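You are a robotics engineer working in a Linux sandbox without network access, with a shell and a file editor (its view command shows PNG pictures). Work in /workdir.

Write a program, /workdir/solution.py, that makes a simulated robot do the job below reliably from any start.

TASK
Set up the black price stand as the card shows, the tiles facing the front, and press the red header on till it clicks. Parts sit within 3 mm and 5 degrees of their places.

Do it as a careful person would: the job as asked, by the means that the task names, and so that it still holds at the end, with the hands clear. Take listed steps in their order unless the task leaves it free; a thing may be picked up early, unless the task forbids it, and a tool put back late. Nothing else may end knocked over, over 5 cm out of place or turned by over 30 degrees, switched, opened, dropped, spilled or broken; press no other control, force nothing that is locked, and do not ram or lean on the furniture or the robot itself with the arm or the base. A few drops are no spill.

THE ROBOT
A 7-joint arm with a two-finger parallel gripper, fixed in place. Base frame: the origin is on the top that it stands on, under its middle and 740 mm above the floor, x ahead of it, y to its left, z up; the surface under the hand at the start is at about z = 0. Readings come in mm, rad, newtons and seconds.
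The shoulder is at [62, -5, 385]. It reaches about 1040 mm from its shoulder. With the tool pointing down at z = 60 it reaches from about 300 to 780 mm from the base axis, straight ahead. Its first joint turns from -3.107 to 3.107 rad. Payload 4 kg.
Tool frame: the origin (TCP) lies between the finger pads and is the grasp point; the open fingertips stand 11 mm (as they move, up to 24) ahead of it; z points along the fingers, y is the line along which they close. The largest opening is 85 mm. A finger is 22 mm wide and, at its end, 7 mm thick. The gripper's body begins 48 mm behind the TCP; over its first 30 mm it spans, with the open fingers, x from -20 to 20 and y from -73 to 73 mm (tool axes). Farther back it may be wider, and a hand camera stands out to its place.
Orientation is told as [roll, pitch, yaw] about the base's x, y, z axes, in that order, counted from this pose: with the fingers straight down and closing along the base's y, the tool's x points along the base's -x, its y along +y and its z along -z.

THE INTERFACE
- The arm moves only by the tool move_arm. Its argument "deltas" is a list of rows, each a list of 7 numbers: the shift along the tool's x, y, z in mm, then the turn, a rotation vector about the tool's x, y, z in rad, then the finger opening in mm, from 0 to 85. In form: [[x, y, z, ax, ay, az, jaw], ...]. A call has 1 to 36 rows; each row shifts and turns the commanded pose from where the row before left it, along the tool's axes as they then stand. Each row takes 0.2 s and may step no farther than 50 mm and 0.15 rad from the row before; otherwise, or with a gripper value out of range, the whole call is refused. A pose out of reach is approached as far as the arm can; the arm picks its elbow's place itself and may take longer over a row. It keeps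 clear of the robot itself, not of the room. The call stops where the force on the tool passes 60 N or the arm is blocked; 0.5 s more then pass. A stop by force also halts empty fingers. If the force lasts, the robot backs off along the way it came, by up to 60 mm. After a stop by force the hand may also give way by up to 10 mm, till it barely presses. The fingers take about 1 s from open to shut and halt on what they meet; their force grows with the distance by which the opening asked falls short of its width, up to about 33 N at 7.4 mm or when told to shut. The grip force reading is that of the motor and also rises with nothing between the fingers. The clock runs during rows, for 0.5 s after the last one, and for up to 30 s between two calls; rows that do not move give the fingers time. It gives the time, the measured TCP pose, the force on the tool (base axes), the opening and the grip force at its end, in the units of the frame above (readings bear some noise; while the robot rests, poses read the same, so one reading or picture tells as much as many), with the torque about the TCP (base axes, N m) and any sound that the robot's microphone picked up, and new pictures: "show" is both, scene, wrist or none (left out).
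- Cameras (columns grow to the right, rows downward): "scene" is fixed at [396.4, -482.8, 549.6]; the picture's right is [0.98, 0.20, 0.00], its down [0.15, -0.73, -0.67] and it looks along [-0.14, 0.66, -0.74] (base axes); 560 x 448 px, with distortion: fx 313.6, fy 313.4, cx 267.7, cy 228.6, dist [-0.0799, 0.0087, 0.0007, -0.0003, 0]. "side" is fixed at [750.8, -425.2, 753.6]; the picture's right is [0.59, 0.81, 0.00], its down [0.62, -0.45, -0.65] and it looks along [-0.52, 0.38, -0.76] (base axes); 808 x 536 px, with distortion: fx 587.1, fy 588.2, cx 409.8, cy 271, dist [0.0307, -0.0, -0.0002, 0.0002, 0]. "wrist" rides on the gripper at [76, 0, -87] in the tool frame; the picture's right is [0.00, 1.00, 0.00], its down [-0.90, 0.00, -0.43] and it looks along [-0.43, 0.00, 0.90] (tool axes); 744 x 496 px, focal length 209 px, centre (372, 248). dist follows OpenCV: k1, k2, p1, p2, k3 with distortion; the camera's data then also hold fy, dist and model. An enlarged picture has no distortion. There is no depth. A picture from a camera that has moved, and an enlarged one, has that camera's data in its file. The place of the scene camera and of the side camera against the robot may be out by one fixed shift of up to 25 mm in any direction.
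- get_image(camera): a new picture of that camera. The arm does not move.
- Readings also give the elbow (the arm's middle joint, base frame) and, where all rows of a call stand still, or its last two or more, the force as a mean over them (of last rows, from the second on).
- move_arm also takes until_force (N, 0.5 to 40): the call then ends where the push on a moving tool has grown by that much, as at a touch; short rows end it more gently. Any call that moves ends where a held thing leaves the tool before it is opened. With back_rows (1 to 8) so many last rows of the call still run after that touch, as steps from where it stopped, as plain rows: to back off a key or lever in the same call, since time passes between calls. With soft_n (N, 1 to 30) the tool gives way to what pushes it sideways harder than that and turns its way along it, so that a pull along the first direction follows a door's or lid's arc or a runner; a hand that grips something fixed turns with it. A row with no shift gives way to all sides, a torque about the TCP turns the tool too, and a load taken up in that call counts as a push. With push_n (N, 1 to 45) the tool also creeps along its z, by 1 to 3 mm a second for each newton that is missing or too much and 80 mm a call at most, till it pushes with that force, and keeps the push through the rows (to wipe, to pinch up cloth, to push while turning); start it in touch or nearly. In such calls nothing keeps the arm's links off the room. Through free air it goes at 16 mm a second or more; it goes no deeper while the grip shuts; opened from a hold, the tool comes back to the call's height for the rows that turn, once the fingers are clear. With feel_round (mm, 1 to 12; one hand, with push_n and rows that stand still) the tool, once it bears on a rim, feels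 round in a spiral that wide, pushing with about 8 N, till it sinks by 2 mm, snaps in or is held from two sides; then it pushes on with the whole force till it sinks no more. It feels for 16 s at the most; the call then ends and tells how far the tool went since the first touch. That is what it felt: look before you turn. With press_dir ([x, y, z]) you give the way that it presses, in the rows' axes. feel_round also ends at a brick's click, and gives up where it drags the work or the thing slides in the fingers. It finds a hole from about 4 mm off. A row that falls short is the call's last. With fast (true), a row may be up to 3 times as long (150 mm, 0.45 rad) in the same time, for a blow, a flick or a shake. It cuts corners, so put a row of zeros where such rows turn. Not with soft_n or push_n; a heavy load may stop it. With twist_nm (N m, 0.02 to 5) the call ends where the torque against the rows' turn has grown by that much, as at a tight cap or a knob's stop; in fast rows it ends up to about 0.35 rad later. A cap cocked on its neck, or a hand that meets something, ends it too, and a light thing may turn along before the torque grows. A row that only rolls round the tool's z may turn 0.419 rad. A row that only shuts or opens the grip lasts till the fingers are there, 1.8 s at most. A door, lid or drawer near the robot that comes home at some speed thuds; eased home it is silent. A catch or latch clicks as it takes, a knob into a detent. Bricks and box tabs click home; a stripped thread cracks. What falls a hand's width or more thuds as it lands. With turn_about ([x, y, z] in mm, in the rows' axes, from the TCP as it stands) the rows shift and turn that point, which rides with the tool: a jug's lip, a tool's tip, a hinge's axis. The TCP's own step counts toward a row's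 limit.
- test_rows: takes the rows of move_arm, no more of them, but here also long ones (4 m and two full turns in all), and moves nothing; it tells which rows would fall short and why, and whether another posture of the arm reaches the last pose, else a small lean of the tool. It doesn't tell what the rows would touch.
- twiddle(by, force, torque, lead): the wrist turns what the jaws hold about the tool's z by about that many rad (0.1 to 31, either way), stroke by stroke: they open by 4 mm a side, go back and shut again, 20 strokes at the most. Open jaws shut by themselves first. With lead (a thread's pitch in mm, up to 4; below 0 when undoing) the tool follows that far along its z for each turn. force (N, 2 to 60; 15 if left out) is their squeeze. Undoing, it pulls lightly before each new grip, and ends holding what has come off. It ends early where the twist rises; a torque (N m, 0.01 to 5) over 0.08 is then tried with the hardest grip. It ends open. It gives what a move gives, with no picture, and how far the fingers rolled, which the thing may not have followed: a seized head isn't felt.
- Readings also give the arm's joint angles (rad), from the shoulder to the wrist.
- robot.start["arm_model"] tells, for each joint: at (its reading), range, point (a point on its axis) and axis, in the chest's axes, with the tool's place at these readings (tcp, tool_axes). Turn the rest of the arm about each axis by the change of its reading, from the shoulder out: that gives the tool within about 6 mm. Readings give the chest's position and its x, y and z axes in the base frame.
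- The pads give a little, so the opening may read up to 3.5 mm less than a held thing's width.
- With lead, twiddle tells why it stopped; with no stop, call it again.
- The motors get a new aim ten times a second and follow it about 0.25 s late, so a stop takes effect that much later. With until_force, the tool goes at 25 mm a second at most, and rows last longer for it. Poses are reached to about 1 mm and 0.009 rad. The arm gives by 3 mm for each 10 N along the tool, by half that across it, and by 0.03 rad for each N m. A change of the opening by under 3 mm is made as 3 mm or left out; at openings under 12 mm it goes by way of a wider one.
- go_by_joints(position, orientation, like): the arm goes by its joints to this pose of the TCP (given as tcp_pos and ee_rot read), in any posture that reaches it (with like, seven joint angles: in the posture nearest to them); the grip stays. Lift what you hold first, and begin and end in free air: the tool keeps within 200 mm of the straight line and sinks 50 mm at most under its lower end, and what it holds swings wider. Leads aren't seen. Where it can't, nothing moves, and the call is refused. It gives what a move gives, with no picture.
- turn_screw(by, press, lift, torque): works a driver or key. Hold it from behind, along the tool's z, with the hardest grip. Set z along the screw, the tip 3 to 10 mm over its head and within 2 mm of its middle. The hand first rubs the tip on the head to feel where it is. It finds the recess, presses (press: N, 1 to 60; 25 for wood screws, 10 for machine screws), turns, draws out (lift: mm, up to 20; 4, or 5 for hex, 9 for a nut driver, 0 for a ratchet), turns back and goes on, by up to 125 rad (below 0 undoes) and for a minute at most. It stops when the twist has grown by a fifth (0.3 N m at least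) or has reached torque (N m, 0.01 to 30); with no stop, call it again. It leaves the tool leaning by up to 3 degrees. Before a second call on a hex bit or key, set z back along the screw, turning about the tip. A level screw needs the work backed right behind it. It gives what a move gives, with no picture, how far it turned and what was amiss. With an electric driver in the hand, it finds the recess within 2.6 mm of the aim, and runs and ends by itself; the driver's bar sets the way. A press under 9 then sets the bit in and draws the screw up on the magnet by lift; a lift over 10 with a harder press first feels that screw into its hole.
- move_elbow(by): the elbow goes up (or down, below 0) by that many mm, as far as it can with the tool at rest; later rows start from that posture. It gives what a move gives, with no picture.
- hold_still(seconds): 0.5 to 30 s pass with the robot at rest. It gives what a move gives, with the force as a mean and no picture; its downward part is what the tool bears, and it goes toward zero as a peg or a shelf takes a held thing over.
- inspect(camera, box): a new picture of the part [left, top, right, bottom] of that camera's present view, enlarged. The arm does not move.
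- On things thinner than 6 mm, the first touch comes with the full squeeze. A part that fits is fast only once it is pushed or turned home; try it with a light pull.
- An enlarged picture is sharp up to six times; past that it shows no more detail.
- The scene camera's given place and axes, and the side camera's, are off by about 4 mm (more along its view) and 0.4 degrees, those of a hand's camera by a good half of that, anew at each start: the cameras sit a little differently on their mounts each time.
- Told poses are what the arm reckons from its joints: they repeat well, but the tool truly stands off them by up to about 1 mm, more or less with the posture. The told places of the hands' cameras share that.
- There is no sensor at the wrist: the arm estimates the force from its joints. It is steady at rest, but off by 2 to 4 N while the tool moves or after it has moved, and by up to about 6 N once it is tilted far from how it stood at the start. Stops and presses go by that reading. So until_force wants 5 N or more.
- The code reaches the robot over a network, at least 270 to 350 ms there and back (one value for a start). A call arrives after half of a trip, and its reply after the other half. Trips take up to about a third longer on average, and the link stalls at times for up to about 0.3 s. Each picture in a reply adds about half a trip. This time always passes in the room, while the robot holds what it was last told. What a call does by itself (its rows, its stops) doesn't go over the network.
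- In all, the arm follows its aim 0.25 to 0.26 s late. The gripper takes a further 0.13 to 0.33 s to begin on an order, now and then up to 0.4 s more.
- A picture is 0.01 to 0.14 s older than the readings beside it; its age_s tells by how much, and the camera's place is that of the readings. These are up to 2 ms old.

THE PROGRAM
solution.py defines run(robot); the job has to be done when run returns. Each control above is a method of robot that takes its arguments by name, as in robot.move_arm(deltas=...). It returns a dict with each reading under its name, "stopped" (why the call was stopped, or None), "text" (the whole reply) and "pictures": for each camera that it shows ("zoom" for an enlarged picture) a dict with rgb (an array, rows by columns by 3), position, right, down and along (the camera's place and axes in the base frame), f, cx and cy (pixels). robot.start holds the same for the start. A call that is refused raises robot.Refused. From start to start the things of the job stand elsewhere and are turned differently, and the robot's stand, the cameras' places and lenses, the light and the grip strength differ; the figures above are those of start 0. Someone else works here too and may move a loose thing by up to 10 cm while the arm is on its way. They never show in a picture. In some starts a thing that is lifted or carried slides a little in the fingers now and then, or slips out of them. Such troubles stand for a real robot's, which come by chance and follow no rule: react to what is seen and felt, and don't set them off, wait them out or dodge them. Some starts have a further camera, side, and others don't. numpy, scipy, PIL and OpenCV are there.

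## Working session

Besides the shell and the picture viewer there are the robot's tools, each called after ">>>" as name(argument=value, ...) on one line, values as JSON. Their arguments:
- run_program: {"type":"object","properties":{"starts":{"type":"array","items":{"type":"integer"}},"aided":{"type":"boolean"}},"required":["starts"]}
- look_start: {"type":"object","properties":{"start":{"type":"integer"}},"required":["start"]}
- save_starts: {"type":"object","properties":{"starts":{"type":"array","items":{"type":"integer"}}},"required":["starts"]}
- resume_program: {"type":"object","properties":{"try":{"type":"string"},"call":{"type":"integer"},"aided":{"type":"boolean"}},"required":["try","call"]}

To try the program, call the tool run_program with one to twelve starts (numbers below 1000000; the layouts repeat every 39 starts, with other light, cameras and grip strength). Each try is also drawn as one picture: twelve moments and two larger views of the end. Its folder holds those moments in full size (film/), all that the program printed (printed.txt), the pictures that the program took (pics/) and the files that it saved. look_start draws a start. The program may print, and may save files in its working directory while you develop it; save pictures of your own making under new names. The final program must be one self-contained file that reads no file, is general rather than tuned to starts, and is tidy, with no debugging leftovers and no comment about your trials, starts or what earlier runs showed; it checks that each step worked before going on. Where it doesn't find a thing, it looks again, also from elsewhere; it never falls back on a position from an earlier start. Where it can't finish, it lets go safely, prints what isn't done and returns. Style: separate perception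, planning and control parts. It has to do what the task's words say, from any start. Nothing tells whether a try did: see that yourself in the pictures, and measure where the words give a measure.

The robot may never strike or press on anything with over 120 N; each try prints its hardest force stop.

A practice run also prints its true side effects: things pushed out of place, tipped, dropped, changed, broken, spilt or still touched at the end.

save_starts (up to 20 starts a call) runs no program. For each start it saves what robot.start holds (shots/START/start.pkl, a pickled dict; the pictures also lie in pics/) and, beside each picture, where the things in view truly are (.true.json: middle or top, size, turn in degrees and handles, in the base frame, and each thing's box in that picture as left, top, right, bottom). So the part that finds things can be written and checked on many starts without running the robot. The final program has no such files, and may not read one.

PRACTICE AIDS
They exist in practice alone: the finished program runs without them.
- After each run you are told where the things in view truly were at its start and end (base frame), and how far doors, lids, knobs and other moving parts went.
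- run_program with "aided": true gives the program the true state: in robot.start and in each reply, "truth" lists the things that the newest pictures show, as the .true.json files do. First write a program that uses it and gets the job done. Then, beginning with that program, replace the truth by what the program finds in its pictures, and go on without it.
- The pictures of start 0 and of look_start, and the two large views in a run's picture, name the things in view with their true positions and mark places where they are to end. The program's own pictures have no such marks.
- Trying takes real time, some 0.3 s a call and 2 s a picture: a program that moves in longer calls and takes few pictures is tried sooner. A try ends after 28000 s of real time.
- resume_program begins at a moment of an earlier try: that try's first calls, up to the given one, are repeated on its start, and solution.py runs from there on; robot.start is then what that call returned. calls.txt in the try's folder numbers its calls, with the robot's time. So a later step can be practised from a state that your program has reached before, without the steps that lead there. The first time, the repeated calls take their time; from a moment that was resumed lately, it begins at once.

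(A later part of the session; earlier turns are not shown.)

```bash
cd /workdir && cat src/2_perception.py
```

```text
# ======================================================================================
# Perception
# ======================================================================================

def sample(image, pixels):
    """The image at pixel positions (rows, columns, 2)."""
    maps = np.clip(pixels - 0.5, -1e4, 1e4).astype(np.float32)
    return cv2.remap(image, maps, None, cv2.INTER_LINEAR, borderMode=cv2.BORDER_REPLICATE)


def camera_pose(picture):
    return frame_of_axes(*(picture[key] for key in ("position", "right", "down", "along")))


class Lens:
    """The wrist camera: its field of view, its told mount and the mount as calibrated."""

    def __init__(self, picture, tool):
        self.f, self.centre = picture["f"], np.array([picture["cx"], picture["cy"]])
        self.size = np.array(picture["rgb"].shape[1::-1])
        self.told = inverse(tool) @ camera_pose(picture)
        self.correct(np.zeros(6))

    def correct(self, twist):
        self.twist, self.mount = twist, self.told @ frame(twist[:3], twist[3:])

    def pixels(self, in_tool):
        local = carry(inverse(self.mount), in_tool)
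        return self.centre + self.f * local[..., :2] / np.maximum(local[..., 2:], 1e-3)

    def shows(self, in_tool, hand, border=12):
        pixels = self.pixels(in_tool)
        inside = ((pixels > border) & (pixels < self.size - border)).all(-1)
        return inside & ~hand.hide(in_tool, self.mount[:3, 3])


class View:
    """A picture of the wrist camera, whole or enlarged. `hand` is what rides with the tool."""

    def __init__(self, picture, lens, hand):
        self.rgb = picture["rgb"].astype(np.float32)
        self.tones = np.sqrt(cv2.GaussianBlur(self.rgb, (0, 0), 0.6))
        self.f, self.centre = picture["f"], np.array([picture["cx"], picture["cy"]])
        self.size = np.array(self.rgb.shape[1::-1])
        self.lens, self.tool = lens, camera_pose(picture) @ inverse(lens.told)
        self.hand = hand.at(self.tool)

    @property
    def camera(self):
        return self.tool @ self.lens.mount

    @property
    def eye(self):
        return self.camera[:3, 3]

    def local(self, points):
        local = carry(inverse(self.camera), points)
        local[..., 2] = np.maximum(local[..., 2], 1e-3)
        return local

    def pixels(self, points):
        local = self.local(points)
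        return self.centre + self.f * local[..., :2] / local[..., 2:]

    def rays(self, pixels):
        local = np.concatenate([(pixels - self.centre) / self.f, np.ones_like(pixels[..., :1])], axis=-1)
        return local @ self.camera[:3, :3].T

    def shows(self, points, blockers, hand_margin=2.0):
        pixels = self.pixels(points)
        inside = ((pixels > 2) & (pixels < self.size - 2)).all(-1)
        return inside & ~(blockers + self.hand.grown(hand_margin)).hide(points, self.eye)

    def flatten(self, plane, half_x, half_y, step=0.25):
        """The picture of a rectangle in the x-y plane of `plane`, as seen squarely."""
        xs, ys = np.meshgrid(np.arange(-half_x, half_x, step), np.arange(half_y, -half_y, -step))
        return sample(self.rgb, self.pixels(carry(plane, np.dstack([xs, ys, 0 * xs]))))

    def sharpness(self, plane, half_x, half_y, blockers):
        """Pixels per mm, the worse way, with which such a rectangle is seen; 0 if it is not."""
        grid = itertools.product(np.linspace(-half_x, half_x, 5), (-half_y, 0, half_y), [1.0])
        if not self.shows(carry(plane, np.array(list(grid))), blockers).all():
            return 0.0
        middle = plane[:3, 3]
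        facing = unit(self.eye - middle) @ plane[:3, 2]
        return max(facing, 0.0) * self.f / np.linalg.norm(self.eye - middle)


# ---- Coarse search: colours and outlines, laid out on level planes -------------------

def colour_maps(view, blockers):
    """How red, wooden, dark and plain each pixel is, and whether it shows the table's things."""
    width, height = view.size
    rays = view.rays(np.dstack(np.meshgrid(np.arange(2, width, 4), np.arange(2, height, 4))))
    ground = view.eye + rays * (view.eye[2] / np.maximum(-rays[..., 2:], 0.05))
    free = ~(blockers + view.hand.grown(2)).hide(ground, view.eye)
    coarse = view.rgb[2::4, 2::4][free | (free.sum() < 50)]
    low, high = np.percentile(coarse.sum(1), [45, 85])
    white = np.median(coarse[(coarse.sum(1) >= low) & (coarse.sum(1) <= high)], axis=0)
    r, g, b = np.moveaxis((view.rgb + 6) / (white + 6), 2, 0)
    redness, yellowness = (r - g) / r, (g - b) / r
    warmth = yellowness / np.maximum(redness, 0.05)
    red = ramp(redness, 0.14, 0.3) * ramp(warmth, 0.3, 0.15)
    wood = ramp(redness, 0.08, 0.16) * ramp(redness, 0.6, 0.5) * ramp(warmth, 0.1, 0.3)
    dark = ramp(np.maximum(r, g), 0.85, 0.5) * ramp(redness, 0.2, 0.1)
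    plain = 1 - np.maximum.reduce([red, wood, dark])
    free = cv2.erode(cv2.resize(free.astype(np.float32), (width, height)), np.ones((3, 3)))
    return np.dstack([red, wood, dark, plain]).astype(np.float32) * 2 - 1, free


RED, WOOD, DARK, PLAIN, SIDE_X, SIDE_Y = range(6)


def patch(kind, weight, xs, ys, plane):
    """Probes (x, y, z, kind, weight) on a grid in the x-y plane of `plane`."""
    points = carry(plane, np.array(list(itertools.product(xs, ys, [0.0]))))
    return [(*point, kind, weight / len(points)) for point in points]


def top_probes(half_x, half_y, z, kind, margin, rows=(-0.65, 0.65)):
    """A level top of one colour: its inside, its outline and the other colour round it."""
    plane, xs, ys = frame(z * Z), np.linspace(-half_x, half_x, 10), np.linspace(-half_y, half_y, 4)
    share = half_x / (half_x + half_y)
    return (patch(kind, 0.35, 0.92 * xs, half_y * np.array(rows), plane)
            + patch(kind, -0.1, 0.8 * xs[::3], (-half_y - margin, half_y + margin), plane)
            + patch(kind, -0.1, (-half_x - margin, half_x + margin), 0.6 * ys[::3], plane)
            + patch(SIDE_Y, 0.3 * share + 0.075, 0.9 * xs, (-half_y, half_y), plane)
            + patch(SIDE_X, 0.375 - 0.3 * share, (-half_x, half_x), 0.7 * ys, plane))


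STAND_PROBES = (top_probes(120, 37.5, STAND_TOP, DARK, 25)
                + patch(DARK, 0.15, (-POST_X, -69, -23, 23, 69, POST_X), [0], frame(STAND_TOP * Z))
                + patch(SIDE_Y, 0.15, (-69, -23, 23, 69), (-8, 8), frame(STAND_TOP * Z)))
HOLDER_PROBES = (top_probes(70, 62.5, HOLDER_TOP, WOOD, 20, rows=[0])
                 + patch(WOOD, 0.15, (-64, 0, 64), (-55, 55), frame(HOLDER_TOP * Z))
                 + patch(PLAIN, 0.2, (-50, -22, 22, 50), (-40, 40), frame(69 * Z))
                 + patch(SIDE_Y, 0.3, (-48, -24, 24, 48), (-47, -33, 33, 47), frame(69 * Z)))
CARD_PROBES = (patch(RED, 0.2, np.linspace(-190, 190, 9), [268], CARD_FACE)
               + patch(PLAIN, 0.1, np.linspace(-190, 190, 7), [215], CARD_FACE)
               + patch(RED, 0.25, (-145, -120, -95, 95, 120, 145), [183], CARD_FACE)
               + patch(PLAIN, 0.15, (-190, 190), (55, 183), CARD_FACE)
               + patch(DARK, 0.25, (-155, -120, -85, 85, 120, 155), [55], CARD_FACE)
               + patch(PLAIN, 0.05, np.linspace(-190, 190, 7), [8], CARD_FACE))

# The ways in which each shape can rest on the table, and how it then looks from above.
RESTS = {
    CARD: [(np.eye(4), CARD_PROBES)],
    STAND: [(np.eye(4), STAND_PROBES)],
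    HOLDER: [(np.eye(4), HOLDER_PROBES)],
    HEADER: [(frame(18 * Z), top_probes(114, 11, 36, RED, 40)),
             (frame(11 * Z, np.pi / 2 * X), top_probes(114, 18, 22, RED, 30))],
}


class Search:
    """Scores every place and yaw of a thing within a square of the table."""

    def __init__(self, views, middle, half, step, blockers):
        self.step, self.pad = step, int(np.ceil(240 / step))
        count = int(half / step) + self.pad
        self.xs, self.ys = (c + step * np.arange(-count, count + 1) for c in middle[:2])
        self.views, self.maps = views, [colour_maps(view, blockers) for view in views]
        self.layers = {}

    def layer(self, z):
        """At height z: the four colour maps, then the edge maps of twelve directions."""
        if z not in self.layers:
            xs, ys = np.meshgrid(self.xs, self.ys)
            points = np.dstack([xs, ys, np.full(xs.shape, float(z))])
            total = np.zeros((16, *xs.shape), np.float32)
            weights = np.full(xs.shape, 0.1, np.float32)
            for view, (colours, free) in zip(self.views, self.maps):
                pixels = view.pixels(points)
                weight = sample(free, pixels) * ((pixels > 0) & (pixels < view.size)).all(-1)
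                blur = 0.4 * self.step * view.f / (view.eye[2] - z + 1e-3)
                tones = sample(cv2.GaussianBlur(view.tones, (0, 0), np.clip(blur, 0.3, 5)), pixels)
                slope_x, slope_y = (cv2.Sobel(tones, -1, i, 1 - i, scale=0.25) for i in (1, 0))
                slopes = [np.linalg.norm(slope_x * np.float32(np.cos(a)) + slope_y * np.float32(np.sin(a)),
                                         axis=2) for a in np.arange(12) * np.pi / 12]
                sides = [np.maximum(s - t, 0) / (s + 0.7) for s, t in zip(slopes, np.roll(slopes, 6, 0))]
                total += weight * np.concatenate([np.moveaxis(sample(colours, pixels), 2, 0),
                                                  2 * np.array(sides) - 0.5])
                weights += weight
            self.layers[z] = total / weights
        return self.layers[z]

    def peaks(self, probes, count, turn=np.pi):
        """The best (score, level pose) of the thing that the probes describe."""
        pad, size = self.pad, len(self.xs) - 2 * self.pad
        reach = max(np.hypot(probe[0], probe[1]) for probe in probes)
        yaws = np.linspace(0, turn, int(turn * reach / self.step / 1.2), endpoint=False)
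        scores = np.zeros((len(yaws), size, size), np.float32)
        for score, yaw in zip(scores, yaws):
            cos, sin = np.cos(yaw), np.sin(yaw)
            for x, y, z, kind, weight in probes:
                if kind >= SIDE_X:
                    kind = SIDE_X + (round(yaw * 12 / np.pi) + 6 * (kind - SIDE_X)) % 12
                column = pad + round((x * cos - y * sin) / self.step)
                row = pad + round((x * sin + y * cos) / self.step)
                score += np.float32(weight) * self.layer(round(z))[kind, row:row + size, column:column + size]
        peaks = []
        for _ in range(count):
            k, row, column = np.unravel_index(scores.argmax(), scores.shape)
            peaks.append((scores[k, row, column], level(self.xs[column + pad], self.ys[row + pad], yaws[k])))
            same = np.abs((yaws - yaws[k] + turn / 2) % turn - turn / 2) < 0.4
            near = int(0.2 * reach / self.step) + 1
            scores[same, max(row - near, 0):row + near + 1, max(column - near, 0):column + near + 1] = -9
        return peaks


# ---- Search for a box that may lie in any way: straight edges, matched between views -

class Lines:
    """The straight edges in a view, and each pixel's distance from those of each direction."""

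    WAYS = 10

    def __init__(self, view):
        detector = cv2.createLineSegmentDetector(cv2.LSD_REFINE_STD, quant=1.0)
        found = detector.detect((15 * view.tones.mean(2)).astype(np.uint8))[0]
        ends = np.zeros((0, 2, 2)) if found is None else found.reshape(-1, 2, 2).astype(float)
        ends = ends[np.linalg.norm(ends[:, 1] - ends[:, 0], axis=1) > 9]
        self.view, self.rays = view, view.rays(ends + 0.5)
        self.distances = np.zeros((self.WAYS, *view.size[::-1]), np.float32)
        for way, distances in enumerate(self.distances):
            alike = np.abs((self.way(*ends.swapaxes(0, 1)) - way + self.WAYS / 2) % self.WAYS - self.WAYS / 2) < 0.9
            drawn = cv2.polylines(np.ones(distances.shape, np.uint8), ends[alike].round().astype(np.int32), False, 0)
            distances[:] = cv2.distanceTransform(drawn, cv2.DIST_L2, 3)

    def way(self, start, end):
        return np.arctan2(end[..., 1] - start[..., 1], end[..., 0] - start[..., 0]) * self.WAYS / np.pi

    def support(self, points, directions, tolerance):
        """How well the picture bears out an edge through each point in its direction, from 0 to 1."""
        pixels = self.view.pixels(points)
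        ways = np.round(self.way(pixels, self.view.pixels(points + directions))).astype(int) % self.WAYS
        spots = np.clip(pixels, 0, self.view.size - 1).astype(int)
        distances = self.distances[ways, spots[..., 1], spots[..., 0]] + np.abs(pixels - spots).max(-1) // 1
        return 1 / (1 + np.minimum(distances * self.view.local(points)[..., 2] / self.view.f / tolerance, 99) ** 2)


def edges_in_space(all_lines, area, known, longest, count=150):
    """The ends of the likeliest straight edges within the boxes `area` and off the `known` ones."""
    edges = []
    for one, two in itertools.permutations(all_lines, 2):
        planes = np.cross(two.rays[:, 0], two.rays[:, 1])
        depths = planes @ (two.view.eye - one.view.eye) / (one.rays @ planes.T + 1e-12)
        edges.append((one.view.eye + depths.swapaxes(1, 2)[..., None] * one.rays[:, None]).reshape(-1, 2, 3))
    edges = np.concatenate(edges)
    edges = edges[area.contain(edges).all(1)]
    lengths = np.linalg.norm(edges[:, 1] - edges[:, 0], axis=1)
    keep = (lengths > 11) & (lengths < longest + 4) & ~known.grown(2).contain(edges.mean(1))
    edges, lengths = edges[keep], lengths[keep]
    points, directions = np.linspace(edges[:, 0], edges[:, 1], 9)[1:-1], unit(edges[:, 1] - edges[:, 0])
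    support = np.mean([lines.support(points, directions, 1.0) for lines in all_lines], axis=(0, 1))
    return edges[np.argsort(-support - 0.2 * lengths / longest)[:count]]


def box_poses(half, edges, rolls=48):
    """Poses of a box with these half sizes that has a corner at an end of an edge and lies along it."""
    edges = np.concatenate([edges, edges[:, ::-1]])
    lengths, along = np.linalg.norm(edges[:, 1] - edges[:, 0], axis=1), unit(edges[:, 1] - edges[:, 0])
    across = unit(np.cross(along, np.eye(3)[np.abs(along).argmin(1)]))
    angles = np.linspace(0, 2 * np.pi, rolls, endpoint=False)[:, None, None]
    across = np.cos(angles) * across + np.sin(angles) * np.cross(along, across)
    axes = np.stack(np.broadcast_arrays(along, across, np.cross(along, across)), axis=-1)
    poses = []
    for k, side in itertools.product(range(3), (1, -1)):
        pose = np.tile(np.eye(4), (*axes.shape[:2], 1, 1))
        pose[..., :3, :3] = np.roll(axes, k, axis=-1)
        pose[..., :3, 3] = edges[:, 0] + axes @ (np.roll(half, -k) * (1, 1, side))
        poses.append(pose[:, (lengths < 2 * half[k] + 4) & (lengths > 0.7 * half[k])].reshape(-1, 4, 4))
    return np.concatenate(poses)


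def likely_poses(shape, views, area, known, count=15):
    """The poses within `area` at which the views show most of a box-shaped thing's edges."""
    all_lines, half = [Lines(view) for view in views], shape.solids.halves[0]
    poses = box_poses(half, edges_in_space(all_lines, area, known, 2 * half.max()))
< truncated lines 282-360 >
...(reach, 3 * pixel)
        offsets = (span / pixel)[:, None] * np.linspace(-1, 1, 41)
        spots = pixels[:, :, None] + (offsets[..., None] * normals[:, None])[:, None]
        profiles = sample(view.tones, spots.reshape(-1, 41, 2)).reshape(-1, 5, 41, 3).mean(1)
        steps = np.linalg.norm(profiles[:, 2:] - profiles[:, :-2], axis=2) * np.maximum(20 * pixel / span, 1)[:, None]
        before, here, after = steps[:, :-2], steps[:, 1:-1], steps[:, 2:]
        ridges = here * ((here >= before) & (here > after))
        merits = ridges / (ridges + 1.5)
        centres, width = (self.expected(merits, by_shape, span, reach), 6) if reach > 3 else (np.array([18]), 18)
        best = np.arange(len(pieces)), (merits * np.exp(-((np.arange(37) - centres[:, None]) / width) ** 2)).argmax(1)
        between = (before - after)[best] / np.minimum(2 * (before + after - 2 * here)[best], -1e-6)
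        found = (best[1] - 18 + np.clip(between, -1, 1)) * span / 20
        return by_shape, by_camera, found, ridges[best], pixel


def levelled(shape, pose):
    """The pose made square with the table if the shape nearly stands on it; else None."""
    up = pose[:3, np.abs(pose[2, :3]).argmax()]
    square = frame(pose[:3, 3], np.cross(up * np.sign(up[2]), Z)) @ frame(-pose[:3, 3]) @ pose
    square = raised(square, -lowest(shape, square))
    shifts = shape.solids.at(square).corners() - shape.solids.at(pose).corners()
    return square if np.abs(shifts).max() < 2.5 else None


def align(fits, reaches, lens=None):
    """Refines the fits' poses together, and with `lens` the camera's mount as well. Afterwards
    a fit's `match` is the share of its visible edges that the pictures bear out."""
    slack = np.concatenate([fit.slack for fit in fits] + [MOUNT_SLACK if lens else np.full(6, 1e-9)])
    for reach in reaches:
        blocks = []
        for k, fit in enumerate(fits):
            for by_shape, by_camera, *edges in filter(None, (fit.observe(view, reach) for view in fit.views)):
                slopes = np.zeros((len(by_shape), len(slack)))
                slopes[:, 6 * k:6 * k + 6], slopes[:, -6:] = by_shape, by_camera
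                blocks.append((slopes, *edges, np.full(len(slopes), k)))
        if not blocks:
            return
        slopes, found, strength, pixel, owner = (np.concatenate(column) for column in zip(*blocks))
        twist = np.concatenate([fit.twist for fit in fits] + [lens.twist if lens else np.zeros(6)])
        noise, step = np.hypot(0.5 * pixel, 0.3), np.zeros(len(slack))
        for width in (2.0, 0.5, 0.25, 0.15, 0.15):
            miss = (found - slopes @ step) / np.maximum(width * reach, noise)
            weights = ramp(strength, 0.15, 1.0) / (1 + miss ** 2) / noise ** 2
            normal = slopes.T @ (weights[:, None] * slopes) + np.diag(slack ** -2.0)
            step = np.linalg.solve(normal, slopes.T @ (weights * found) - twist / slack ** 2)
        borne_out = (strength > 0.3) & (np.abs(found - slopes @ step) < np.maximum(0.8, 0.8 * pixel))
        for k, fit in enumerate(fits):
            fit.twist = fit.twist + step[6 * k:6 * k + 6]
            fit.seen = int((owner == k).sum())
            fit.match = borne_out[owner == k].sum() / max(fit.seen, 8)
        if lens:
            lens.correct(lens.twist + step[-6:])


def measure(shape, pose, slack, blockers, views, reaches=(6, 3, 1.5, 1), **options):
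    fit = Fit(shape, pose, slack, blockers, views, **options)
    align([fit], reaches)
    return fit


# ---- Reading print -------------------------------------------------------------------

def ink_of(flat, stroke):
    """How much darker than the paper round it each pixel is, from 0 to 1."""
    grey = cv2.GaussianBlur(flat.mean(2), (0, 0), 1.0)
    paper = cv2.morphologyEx(grey, cv2.MORPH_CLOSE, np.ones((stroke, stroke), np.uint8))
    return 1 - grey / np.maximum(paper, 1)


def glyph_in(flat, stroke):
    """The dark sign on a flattened picture, as (scaled ink, aspect); None if that is blank."""
    ink = ink_of(flat, stroke)
    count, labels, stats, _ = cv2.connectedComponentsWithStats(
        (ink > max(0.2, 0.45 * np.percentile(ink, 99.5))).astype(np.uint8))
    height, width = ink.shape
    inner = [i for i, (x, y, w, h, area) in enumerate(stats)
             if i and area > 0.004 * ink.size and min(x, y, width - x - w, height - y - h) > 0]
    rows, columns = np.nonzero(np.isin(labels, inner))
    if len(rows) < 0.015 * ink.size:
        return None
    sign = ink[rows.min():rows.max() + 1, columns.min():columns.max() + 1]
    scaled = cv2.GaussianBlur(cv2.resize(sign, (24, 24), interpolation=cv2.INTER_AREA), (0, 0), 0.9)
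    return unit((scaled - scaled.mean()).ravel()), sign.shape[1] / sign.shape[0]


def likeness(glyph, others):
    """How like the likest of the others a glyph is; 1 if they are the same."""
    return max(glyph[0] @ other[0] - 0.3 * abs(np.log(glyph[1] / other[1])) for other in others)


class Reader:
    """Reads signs and marks in whichever of the views shows them best. A mark is told as True,
    False, or None where no view shows its place."""

    def __init__(self, views, blockers):
        self.views, self.blockers = views, blockers

    def flat(self, plane, half_x, half_y):
        grades = [view.sharpness(plane, half_x, half_y, self.blockers) for view in self.views]
        return self.views[np.argmax(grades)].flatten(plane, half_x, half_y) if max(grades) > 0.55 else None

    def sign(self, plane, half_x, half_y, stroke):
        """A glyph; False where that place is blank, None where it isn't seen."""
        flat = self.flat(plane, half_x, half_y)
        return None if flat is None else glyph_in(flat, stroke) or False

    def card_signs(self, pose):
        return [self.sign(pose @ cell, 28, 38, 61) for cell in CARD_CELLS]

    def tile_signs(self, pose):
        return [self.sign(pose @ TILE_FACE, 18.5, 23, 41), self.sign(pose @ TILE_TOP, 19, 6.5, 17)]

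    def lettering(self, pose):
        """Whether the stand's front has bright print in its middle, against its blank ends."""
        flat = self.flat(pose @ STAND_FRONT, 80, 8)
        if flat is None:
            return None
        grey = cv2.GaussianBlur(flat[..., :2].mean(2), (0, 0), 1.5)
        ground = cv2.morphologyEx(grey, cv2.MORPH_OPEN, np.ones((1, 61), np.uint8))
        left, one, two, right = np.array_split((grey - ground) / (ground + 20), 4, axis=1)
        return np.percentile([one, two], 92) - np.percentile([left, right], 92) > 0.2

    def holes(self, pose):
        """Whether the header's underside shows the holes for the pegs."""
        flats = [self.flat(pose @ HEADER_UNDERSIDE @ frame(x * X), 9, 9) for x in (-POST_X, POST_X)]
        reds = [cv2.GaussianBlur(flat[..., 0], (0, 0), 3) for flat in flats if flat is not None]
        return np.mean([red[24:48, 24:48].min() / np.median(red) for red in reds]) < 0.75 if reds else None

    def evidence(self, thing, pose):
        """How far what is seen speaks for a thing lying this way round, from about -1 to 1."""
        if thing.shape is TILE:
            return sum(likeness(sign, thing.glyphs or [sign]) - 0.5 if sign else -0.5
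                       for sign in self.tile_signs(pose) if sign is not None)
        mark = self.lettering(pose) if thing.shape is STAND else self.holes(pose)
        return 0.0 if mark is None else float(mark) - 0.5

    def right_way_round(self, thing):
        """Of the poses with the same outline, the one that print or holes bear out; else None."""
        axes = {TILE: (X, Y, Z), HEADER: (X,), STAND: (Z,)}[thing.shape]
        poses = [thing.pose] + [thing.pose @ frame(turn=np.pi * axis) for axis in axes]
        evidence = [self.evidence(thing, pose) for pose in poses]
        return poses[np.argmax(evidence)] if np.diff(sorted(evidence))[-1] > 0.12 else None


# ---- The scene -----------------------------------------------------------------------

class Scene:
    """The things of the job, each measured and read in the light of the others."""

    GOOD_MATCH = 0.7

    def __init__(self, lens):
        self.lens, self.calibration = lens, []
        self.card, self.stand, self.header, *self.holders = (Thing(name, shape, np.eye(4)) for name, shape in (
            ("card", CARD), ("stand", STAND), ("header", HEADER), ("tile holder", HOLDER), ("tile holder", HOLDER)))
        self.tiles = [Thing("tile", TILE, pocket, holder) for holder in self.holders for pocket in POCKETS]
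        self.everything = [self.card, *self.holders, self.header, self.stand, *self.tiles]

    @property
    def things(self):
        """The things whose places are known."""
        return [thing for thing in self.everything if (thing.carrier or thing).is_found]

    @property
    def missing(self):
        return [thing for thing in self.everything if not thing.carrier and not thing.is_found]

    def forget_signs(self):
        for thing in (self.card, *self.holders):
            thing.is_found = False
        for tile in self.tiles:
            tile.glyphs, tile.is_read = [], False

    def family(self, thing):
        """A thing and what it carries."""
        return [thing] + [other for other in self.everything if other.carrier is thing]

    def others(self, thing):
        return [other for other in self.things if other is not thing and other.carrier is not thing]

    def blockers(self, thing):
        return ROBOT_BASE + boxes_of(self.others(thing))

    def outline(self, thing):
        """The corners of what there is to see of a thing."""
        if thing.shape is CARD:
            return carry(thing.pose @ CARD_FACE, np.array([(x, y, 1) for x in (-185, 185) for y in (30, 210)]))
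        return boxes_of(self.family(thing)).grown(4).corners()

    def put(self, thing, pose):
        shift = pose @ inverse(thing.pose)
        for member in self.family(thing):
            member.pose = shift @ member.pose

    def fit(self, thing, pose, views, slack, reaches):
        back = inverse(thing.pose)
        shape = thing.shape.with_parts((part.shape, back @ part.pose) for part in self.family(thing)[1:])
        return measure(shape, pose, slack, self.blockers(thing), views, reaches)

    def standing_candidates(self, thing, search):
        """The poses at which a search shows such a thing on the table, the likeliest first."""
        known, found = self.blockers(thing), []
        for rest, probes in RESTS[thing.shape]:
            for score, spot in search.peaks(probes, 6, np.pi * (1 + (thing.shape is CARD))):
                if thing.shape is not CARD and spot[:3, 0] @ thing.pose[:3, 0] < 0:
                    spot = spot @ HALF_TURN
                boxes = thing.shape.solids.at(spot @ rest)
                if known.clearance(boxes.frames[None], boxes.halves)[0] > -15 and np.linalg.norm(spot[:2, 3]) < 1000:
                    fit = self.fit(thing, spot @ rest, search.views, ON_TABLE, (14, 9, 5, 3))
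                    found.append((2 * score + fit.match, fit.pose))
        return [pose for merit, pose in sorted(found, key=lambda entry: -entry[0]) if merit > 1.7]

    def tumbled_candidates(self, thing, views, area):
        """The poses at which the views show a tile or the header, lying in any way; the likeliest first."""
        known = self.blockers(thing)
        fits = [self.fit(thing, pose, views, TUMBLED, (5, 3, 1.5, 1))
                for pose in likely_poses(thing.shape, views, area, known)]
        found = []
        for fit in sorted(fits, key=lambda fit: -fit.match * fit.seen / (fit.seen + 20)):
            is_free = lowest(thing.shape, fit.pose) > -4 and not known.contain(fit.pose[:3, 3])
            if fit.match > 0.6 and is_free and all(apart(fit.pose, pose)[0] > 5 for pose in found):
                found.append(fit.pose)
        return found

    def settle(self, thing, views):
        """Measures a thing in close views; what stands on the table calibrates the camera's mount
        as well. False if it isn't there."""
        square, mount = levelled(thing.shape, thing.pose), self.lens.twist
        reaches = {TILE: (3, 1.5, 1), CARD: (25, 10, 5, 3, 1.5)}.get(thing.shape, (14, 6, 3, 1.5))
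        calibrates = square is not None and thing.shape not in (TILE, CARD)
        fit = self.fit(thing, square if calibrates else thing.pose, views, ON_TABLE if calibrates else TUMBLED, reaches)
        if calibrates:
            align(self.calibration + [fit], (8, 5, 3, 1.5, 1), self.lens)
        if fit.match < self.GOOD_MATCH:
            self.lens.correct(mount)
            return False
        self.calibration += [fit] * calibrates
        self.put(thing, fit.pose)
        return True

    def confirm(self, thing, view):
        """Measures a thing once more where it is taken to be. False if it is seen not to be there."""
        square = levelled(thing.shape, thing.pose)
        fit = self.fit(thing, thing.pose if square is None else square, [view],
                       IN_SEAT if thing.carrier else AS_SEEN, (6, 3, 1.5, 1))
        if fit.match >= self.GOOD_MATCH:
            self.put(thing, fit.pose)
        return fit.match >= self.GOOD_MATCH or fit.seen < 8

    def has_gone(self, thing, view):
        fit = self.fit(thing, thing.pose, [view], AS_SEEN, (6, 3, 1.5))
        return fit.seen > 30 and fit.match < 0.5

    def in_hand(self, thing, view):
        """The pose of a held thing, which may have slid down between the pads, or in some other way."""
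        closing = view.tool[:3, 1]
        down = unit(closing * closing[2] - Z)
        options = dict(blockers=self.blockers(thing), views=[view], hand_margin=0.5, reaches=(6, 3, 1.5, 1),
                       axes=frame_of_axes(0 * Z, np.cross(closing, down), closing, down))
        fits = [measure(thing.shape, frame(slide * down) @ thing.pose, SLID_DOWN, **options) for slide in (0, 8, 16, 24)]
        fits.append(measure(thing.shape, max(fits, key=lambda fit: fit.match).pose, SLID_ANY_WAY, **options))
        best = fits[np.argmax([fit.match - doubt for fit, doubt in zip(fits, (0, 0.01, 0.02, 0.03, 0.04))])]
        return best.pose if best.match >= self.GOOD_MATCH else thing.pose

    def read(self, thing, views):
        """Reads what a thing shows, and turns its pose the right way round, as far as that is seen."""
        reader = Reader(views, self.blockers(thing))
        if thing.shape is HOLDER:
            for tile in self.family(thing)[1:]:
                if not tile.is_read:
                    self.read(tile, views)
            thing.is_read = all(tile.is_read for tile in self.family(thing)[1:])
        elif thing.shape is CARD:
            thing.glyphs = reader.card_signs(thing.pose)
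            thing.is_read = all(thing.glyphs)
        elif (pose := reader.right_way_round(thing)) is not None:
            thing.pose, thing.is_read = pose, True
            if thing.shape is TILE and not thing.glyphs:
                thing.glyphs = list(filter(None, reader.tile_signs(pose)))
                thing.is_read = bool(thing.glyphs)
```

```bash
cd /workdir && cat ts.sh tr.sh dev/recorder.py dev/x_drop.py dev/edit.py; ./tr.sh 017_start4 215 262 all
```

```text
#!/bin/bash
# short trace
W=300 ./tr.sh $1 ${2:-0} ${3:-9999} | grep -v "move_arm {}\|move_arm uf.*w [0-9.]*  $\|confirm.*True\|hold_still\|in_hand\|evidence\|read .* True" | sed 's/ lens \[.*//; s/ tw\[[^]]*\]//' | cut -c1-${W:-190}
#!/bin/bash
# tr.sh RUN from to [all]
d=$(ls -d /workdir/runs/*$1 | tail -1)
awk -v a=${2:-0} -v b=${3:-9999} '{n=substr($0,2,index($0,"]")-2)+0; if(n>=a&&n<=b) print}' $d/trace.txt | if [ -z "$4" ]; then grep -v "  off \|go_by_joints {}.*[0-9]  $"; else cat; fi | sed 's/; the commanded pose now lies on the row.s line, as far along as the tool got//; s/the force on the tool changed by as much as was asked/touch/; s/{.until_force.: /uf/' | cut -c1-${W:-200}


# ---------------- dev only: tracing ----------------
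import pickle as _pickle, time as _time, traceback as _tb
np.set_printoptions(precision=2, suppress=True, linewidth=200)
_LOG = open("trace.txt", "w") if __name__ != "solution" else None
_REC = dict(events=[]); _TRUTH = {}; _N = [0]
def _say(*a):
    if _LOG: print(f"[{_N[0]:3d}]", *a, file=_LOG, flush=True)
def _p(pose):
    return "(%.1f %.1f %.1f y%.1f t%.1f)" % (*pose[:3, 3], np.degrees(np.arctan2(pose[1, 0], pose[0, 0])), np.degrees(np.arccos(np.clip(pose[2, 2], -1, 1))))
def _near(pose, shape):
    best = None
    c = carry(pose, np.array([0, 0, {STAND: 42, HOLDER: 9}.get(shape, 0)], float))
    key = {STAND: "stand", HOLDER: "holder", HEADER: "header", CARD: "card"}.get(shape, " tile")
    for t in _TRUTH.get("now") or []:
        if key in t["name"] and "centre" in t:
            d = c - t["centre"]
            if best is None or np.linalg.norm(d) < np.linalg.norm(best[0]): best = d, t
    if best is None: return ""
    d, t = best
    return "err[%.1f %.1f %.1f y%.1f tilt%s]" % (*(d @ level(0, 0, np.radians(t["yaw"]))[:3, :3]), (np.degrees(np.arctan2(pose[1, 0], pose[0, 0])) - t["yaw"] + 90) % 180 - 90, t.get("tilt"))
def _kind(shape):
    return {STAND: "stand", HOLDER: "holder", HEADER: "header", CARD: "card", TILE: "tile"}.get(shape, "?")
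def _wrap(cls, name, after=None, before=None):
    raw = cls.__dict__[name]; f = getattr(cls, name)
    def g(*a, **k):
        if before: before(*a, **k)
        r = f(*a, **k)
        if after: after(r, *a, **k)
        return r
    setattr(cls, name, staticmethod(g) if isinstance(raw, staticmethod) else g)
_LAST = {}
_align = align
def align(fits, reaches, lens=None):
    _align(fits, reaches, lens); _LAST["fit"] = fits[-1]
def _fit():
    f = _LAST["fit"]; return "m%.2f/%d tw%s" % (f.match, f.seen, np.r_[f.twist[:3], np.degrees(f.twist[3:])])
def _call_after(r, self, name, **k):
    _N[0] += 1
    if r.get("truth"): _TRUTH["now"] = r["truth"]
    if name in ("get_image", "inspect"): return
    _say("   ", name, {a: b for a, b in k.items() if a not in ("deltas", "like", "position", "orientation")}, np.array(r["tcp_pos"]), "F", np.array(r["force"]), "w", r["gripper_width"], "STOP " + str(r["stopped"]) if r["stopped"] else "", "HEARD " + str(r["heard"]) if r.get("heard") else "")
def _ev(kind, thing, views, **more):
    _REC["events"].append(dict(n=_N[0], kind=kind, shape=_kind(thing.shape), pose=thing.pose.copy(), truth=_TRUTH.get("now"), tools=[v.tool for v in views], **more))
_wrap(Arm, "call", _call_after)
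def _aimed(r, a, *x, **k):
    t = x[1] if len(x) > 1 and np.ndim(x[1]) == 2 else x[0]
    _say("        off", (a.pose - t)[:3, 3], np.degrees(Rotation.from_matrix(a.pose[:3, :3] @ t[:3, :3].T).as_rotvec()))
_wrap(Arm, "go", _aimed); _wrap(Arm, "move", _aimed)
def _things(s, t): return [(_kind(o.shape), o.pose, o is t, o.carrier is t) for o in s.everything if o in s.things or o is t or o.carrier is t]
def _hand(): j = _JOB[0]; return dict(lens=j.scene.lens.twist, opening=j.arm.opening, grip=j.grip, held=j.held and _kind(j.held.shape))
_wrap(Scene, "standing_candidates", lambda r, s, t, se: _say("candidates", t.name, " ".join(_p(p) for p in r[:4])))
def _tumbled(r, s, t, v, area):
    _say("tumbled", t.name, " ".join(_p(p) + _near(p, t.shape) for p in r[:3]))
    _ev("tumbled", t, v, ns=[x.n for x in v], area=(area.frames, area.halves), things=_things(s, t), found=r, **_hand())
_wrap(Scene, "tumbled_candidates", _tumbled)
_wrap(Arm, "look", lambda v, *a: setattr(v, "n", _N[0]))
_wrap(Scene, "settle", lambda r, s, t, v: _say("settle", t.name, r, _p(t.pose), _fit(), _near(t.pose, t.shape), "lens", s.lens.twist[:3], np.degrees(s.lens.twist[3:])),
      lambda s, t, v: _ev("settle", t, v, ns=[x.n for x in v], things=_things(s, t), **_hand()))
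_wrap(Scene, "confirm", lambda r, s, t, v: _say("confirm", t.name, r, _p(t.pose), _fit(), _near(t.pose, t.shape)),
      lambda s, t, v: _ev("confirm", t, [v], things=_things(s, t), **_hand()))
_wrap(Scene, "has_gone", lambda r, s, t, v: r and _say("GONE", t.name, _fit()))
def _inhand(r, s, t, v):
    d = inverse(t.pose) @ r
    _say("in_hand", t.name, "moved", t.pose[:3, :3].T @ (r - t.pose)[:3, 3], "%.1f" % np.degrees(apart(t.pose, r)[1]), "wide:", _fit(), _near(r, t.shape))
_wrap(Scene, "in_hand", _inhand, lambda s, t, v: _ev("in_hand", t, [v], things=_things(s, t), **{**_hand(), "held": None}))
_wrap(Scene, "read", lambda r, s, t, v: (t.carrier and t.carrier.shape is HOLDER) or _say("read", t.name, t.is_read, _p(t.pose)))
_wrap(Reader, "right_way_round", lambda r, s, t: t.shape is TILE and t.glyphs and _say("   evidence", np.array([s.evidence(t, t.pose @ frame(turn=np.pi * a)) for a in (0 * X, X, Y, Z)])))
_wrap(Planner, "next_move", lambda m, s, t, *a: _say("move", t.name, _p(t.pose), "->", _p(m.goal), "cost %.1f w%d" % (m.cost, m.width), "lean %.0f/%.0f" % tuple(np.degrees(np.arccos(np.clip(-(p @ m.grip)[2, 2], -1, 1))) for p in (t.pose, m.goal)), "grip", m.grip[:3, 3]))
_wrap(Planner, "assignment", lambda r, s, tiles, signs, *a: _say("likeness", [sorted((round(float(likeness(g, t.glyphs)), 2) if t.glyphs else 0 for t in tiles), reverse=True)[:3] for g in signs]))
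_JOB = []
_wrap(Job, "__init__", lambda r, j, robot: _JOB.append(j))
_wrap(Job, "recover", None, lambda j, t: _say("RECOVER", t))
_run = run
def run(robot):
    t = _time.process_time()
    try:
        _run(robot)
    finally:
        print("calls", _N[0], "cpu %.0f" % (_time.process_time() - t))
        _pickle.dump(_REC, open("rec.pkl", "wb"))

# dev only: lets things fall on purpose, to practise the recovery
_DROPPED = {}
_RNG = [None]
def _let_fall(job, target):
    arm = job.arm
    way = inverse(arm.aim) @ target
    turn = Rotation.from_matrix(way[:3, :3]).as_rotvec()
    count = int(np.clip(np.ceil(max(np.linalg.norm(way[:3, 3]) / 25, np.linalg.norm(turn) / 0.14)), 1, 36))
    rows = [[*Rotation.from_rotvec(-turn * k / count).apply(way[:3, 3] / count), *turn / count, 0 if k < count - 2 else job.width + 10] for k in range(count)]
    arm.note(arm.call("move_arm", deltas=np.array(rows).tolist())); arm.aim = arm.pose
    arm.set_jaw(job.width + 12); arm.note(arm.call("hold_still", seconds=1.0))
    if job.phase == "lift": arm.move(raised(arm.aim, 40))
    arm.set_jaw(0); _say("LET FALL", job.phase, _p(arm.pose))
    job.check_hold()
_pick0, _creep0, _travel0 = Job.pick, Job.creep, Job.travel
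def _pick(self, thing, move):
    rng = _RNG[0] = _RNG[0] or np.random.default_rng(int(abs(self.scene.stand.place[0]) + _SEED))
    self.phase = None
    if _DROPPED.get(thing, 0) < 1:
        _DROPPED[thing] = _DROPPED.get(thing, 0) + 1
        self.phase = rng.choice(["lift", "carry", "carry", "carry", "hover"])
    _pick0(self, thing, move)
def _creep(self, target):
    if self.held and getattr(self, "phase", None) in ("lift", "hover") and (self.phase == "lift" or target[2, 3] < self.arm.aim[2, 3]):
        t = self.arm.aim.copy(); t[:3, 3] += _RNG[0].uniform(0.3, 1.0) * (target - t)[:3, 3] * (1 if self.phase == "lift" else 0.6) + _RNG[0].normal(0, 1.0, 3)
        _let_fall(self, t)
    _creep0(self, target)
def _travel(self, posture):
    if self.held and getattr(self, "phase", None) == "carry":
        u = _RNG[0].choice([_RNG[0].uniform(0.03, 0.25), _RNG[0].uniform(0, 1), _RNG[0].uniform(0.75, 0.97)])
        a, b = self.arm.aim, self.planner.kinematics.poses(posture)[0]
        t = a @ frame(turn=u * Rotation.from_matrix(a[:3, :3].T @ b[:3, :3]).as_rotvec()); t[:3, 3] = a[:3, 3] + u * (b - a)[:3, 3]
        _let_fall(self, t)
    _travel0(self, posture)
Job.pick, Job.creep, Job.travel = _pick, _creep, _travel
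_SEED = 0
def sub(path, pairs):
    path='/workdir/src/'+path; s=open(path).read()
    for a,b in pairs:
        assert s.count(a)==1,(path,a,s.count(a))
        s=s.replace(a,b)
    open(path,'w').write(s)
def between(path,a,b,new):
    path='/workdir/src/'+path; s=open(path).read(); i=s.index(a); j=s.index(b,i) if b else len(s)
    open(path,'w').write(s[:i]+new+s[j:])
G,P,L,C,J='1_geometry.py','2_perception.py','3_planning.py','4_control.py','5_job.py'
[215]     move_arm {} [719.2 221.4 160.1] F [ 1.6  1.1 -0.6] w 26.9  
[216]     hold_still {'seconds': 1.0} [719.2 221.4 160.1] F [ 2.   1.5 -0.6] w 26.9  
[217]     move_arm {} [719.2 221.4 160.1] F [ 1.7  1.  -0.9] w 0.0  
[217] LET FALL carry (719.2 221.4 160.1 y68.3 t165.0)
[217] RECOVER the tile slipped out of the fingers
[218]     move_arm {} [719.2 221.4 160.1] F [ 1.8  1.2 -0.6] w 29.9  
[220]     go_by_joints {} [642.3 306.3 260. ] F [ 1.7  1.1 -1.8] w 29.9  
[220]         off [0.61 0.23 0.  ] [-0.25  0.06 -0.14]
[222]     go_by_joints {} [664.2 189.2 189.9] F [ 1.   1.  -0.8] w 29.9  
[222]         off [-0.4  -0.39 -0.1 ] [-0.    0.   -0.16]
[224]     go_by_joints {} [630.7 151.7 190.5] F [ 0.6  1.7 -1.3] w 29.9  
[224]         off [0.33 0.26 0.5 ] [ 0.07 -0.15  0.21]
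[225] tumbled tile (719.1 224.3 48.2 y68.4 t179.8)err[-0.4 -0.0 0.2 y0.4 tilt0] (723.0 232.8 57.7 y-59.4 t91.1)err[-9.6 0.4 9.7 y52.6 tilt0] (716.0 215.2 58.0 y4.0 t90.7)err[9.3 0.5 10.0 y-64.0 tilt0]
[226]     go_by_joints {} [703.8 161.3 190.1] F [ 0.2  0.7 -1. ] w 29.9  
[226]         off [ 0.29 -0.23  0.1 ] [ 0.11 -0.03 -0.16]
[228]     go_by_joints {} [650.2 231.6 189.9] F [ 2.   0.  -0.4] w 29.9  
[228]         off [ 0.23 -0.22 -0.1 ] [-0.09  0.13 -0.15]
[229] settle tile True (719.0 224.1 48.6 y68.9 t179.9) m0.97/90 tw[-0.15 -0.2   0.4   0.05  0.12  0.5 ] err[-0.1 -0.1 0.6 y0.9 tilt0] lens [-0.45 -0.95  4.91] [-0.17  0.2  -0.05]
[229]    evidence [-0.55 -1.04  0.97 -0.5 ]
[229] read tile True (719.0 224.1 48.6 y-111.1 t0.1)
[229] move tile (719.0 224.1 48.6 y-111.1 t0.1) -> (578.5 160.3 42.6 y-146.1 t0.1) cost 1.2 w14 lean 15/15 grip [ 1.85  0.   25.58]
[230]     move_arm {} [650.1 231.7 189.9] F [ 1.8 -0.4 -0.5] w 29.9  
[231]     go_by_joints {} [710.7 204.3 146.1] F [ 0.5  1.4 -0.9] w 29.9  
[231]         off [-0.45  0.17 -0.49] [-0.11 -0.13 -0.06]
[232] confirm tile True (718.8 224.6 48.9 y-111.3 t0.1) m1.00/18 tw[-0.14  0.44  0.26  0.   -0.   -0.24] err[-0.5 -0.4 0.9 y0.7 tilt0]
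[233]     move_arm uf10.0} [714.6 215.5 103.3] F [0.8 0.8 1.4] w 29.9  
[233]         off [-0.64 -0.02 -0.11] [-0.11 -0.13  0.29]
[234] confirm tile True (718.7 224.9 49.2 y-111.7 t0.2) m0.94/32 tw[-0.12  0.29  0.35 -0.03 -0.04 -0.36] err[-0.7 -0.6 1.2 y0.3 tilt0]
[235]     move_arm uf10.0} [718.  223.5  74.9] F [1.8 1.1 2.2] w 29.9  
[235]         off [0.04 0.39 0.11] [-0.08 -0.09  0.14]
[236]     move_arm {} [717.7 223.1  75.3] F [1.5 0.6 1.4] w 14.0  
[237]     move_arm uf15.0} [718.  222.9 160.8] F [ 1.   1.5 -1.6] w 14.0  
[237]         off [ 0.04 -0.21  0.17] [-0.08 -0.09  0.14]
[238] in_hand tile moved [ 0.   -0.26 -2.71] 0.2 wide: m0.92/24 tw[ 0.04 -0.   -0.29 -0.1  -0.4   0.  ] err[-0.6 -0.7 1.0 y0.5 tilt1]
[239]     go_by_joints {} [577.8 159.  180. ] F [ 1.5  1.8 -0.9] w 14.0  
[239]         off [ 0.39 -0.24 -0.  ] [-0.13  0.05  0.3 ]
[240]     go_by_joints {} [576.8 159.4 164.6] F [1.6 1.2 1.9] w 14.0  
[240]         off [-0.61  0.16  0.32] [-0.04  0.11 -0.13]
[241] confirm stand True (521.0 121.1 -0.0 y-146.1 t0.0) m1.00/39 tw[-0.25 -0.62 -0.01 -0.02  0.01 -0.04] err[-0.1 -0.1 -0.0 y-0.1 tilt0]
[242] in_hand tile moved [-0.01 -0.02 -0.24] 0.1 wide: m1.00/24 tw[ 0.29  0.01 -0.74 -0.06 -0.32  0.01] err[-0.4 -0.6 0.8 y-0.3 tilt0]
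[243]     move_arm uf15.0} [577.1 158.4  94.8] F [1.  1.3 1.2] w 14.0  
[243]         off [-0.21 -0.06  0.32] [-0.15  0.07 -0.09]
[244] confirm stand True (520.6 121.4 -0.4 y-146.0 t0.0) m0.93/30 tw[-0.35  0.26 -0.36  0.02 -0.    0.13] err[0.1 -0.5 -0.4 y0.0 tilt0]
[245] in_hand tile moved [ -0.02  -0.14 -10.05] 0.0 wide: m0.94/18 tw[ 1.05  0.21 -2.87  0.07 -2.82  0.01] err[-1.1 -0.4 -8.8 y-0.3 tilt0]
[246]     move_arm uf15.0} [576.4 158.4 101.8] F [ 1.8  1.3 -1.2] w 14.0  
[246]         off [-0.39 -0.24 -0.23] [-0.18  0.06 -0.22]
[247]     move_arm uf10.0} [577. 159.  75.] F [2.8 2.6 1.5] w 14.0  
[247]         off [0.21 0.36 0.97] [-0.02 -0.18 -0.22]
[247] RECOVER the tile did not come to rest in its place
[248]     move_arm uf20} [576.9 158.6 135.6] F [ 0.4  2.1 -1.5] w 14.0  
[248]         off [-0.1 -0.4  0.6] [-0.25  0.18 -0.09]
[249]     move_arm uf20} [576.5 159.2 165.8] F [ 0.4  0.2 -1.4] w 14.0  
[249]         off [-0.5  0.2  0.8] [-0.25  0.18 -0.09]
[251] in_hand tile moved [ -0.01   0.07 -11.15] 1.5 wide: m0.91/23 tw[-0.01 -0.01 -4.9   0.04 -1.45 -0.05] err[-1.5 -0.7 -19.9 y-0.2 tilt0]
[252]     go_by_joints {} [575.3 158.9 185.7] F [2.2 0.5 0.3] w 14.0  
[252]         off [-0.24  0.89  0.4 ] [-0.25 -0.12 -0.15]
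[253] confirm stand True (521.3 121.0 -0.3 y-146.3 t0.1) m0.95/55 tw[ 0.66 -0.41 -0.3  -0.06 -0.01 -0.28] err[-0.2 0.1 -0.3 y-0.3 tilt0]
[254] in_hand tile moved [0. 0. 0.] 0.0 wide: m0.61/28 tw[ 0.08 -0.23  1.55 -0.11 -4.69  0.  ] err[-1.5 -0.2 -19.6 y-0.2 tilt2]
[255]     move_arm uf15.0} [576.6 157.3 114.7] F [ 0.8  0.6 -0.5] w 14.0  
[255]         off [ 0.38 -0.15  0.01] [-0.19 -0.09  0.02]
[256] confirm stand True (520.6 121.5 -0.5 y-146.1 t0.0) m1.00/33 tw[-0.69  0.47 -0.49 -0.04  0.02  0.13] err[0.0 -0.6 -0.5 y-0.1 tilt0]
[257] in_hand tile moved [-0.01 -0.1  -4.08] 0.1 wide: m1.00/23 tw[ 0.3  -0.02 -0.73 -0.01 -0.37 -0.04] err[-1.8 -0.5 -24.0 y-0.2 tilt2]
[258]     move_arm uf15.0} [575.5 157.3 116.3] F [ 0.5  1.1 -1.8] w 14.0  
[258]         off [-0.06 -0.59 -0.37] [-0.21 -0.19  0.04]
[259]     move_arm uf10.0} [576.2 158.   89.1] F [1.1 1.3 1.9] w 14.0  
[259]         off [0.64 0.11 0.43] [-0.24 -0.15 -0.02]
[259] RECOVER the tile did not come to rest in its place
[260]     move_arm uf20} [576.3 158.3 149.6] F [ 0.6  0.6 -1.1] w 14.0  
[260]         off [0.1 0.3 0.5] [ 0.03 -0.05  0.06]
[261]     move_arm uf20} [576.5 158.9 181. ] F [ 1.6  0.1 -1.2] w 14.0  
[261]         off [0.3 0.9 1. ] [ 0.03 -0.05  0.06]
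```

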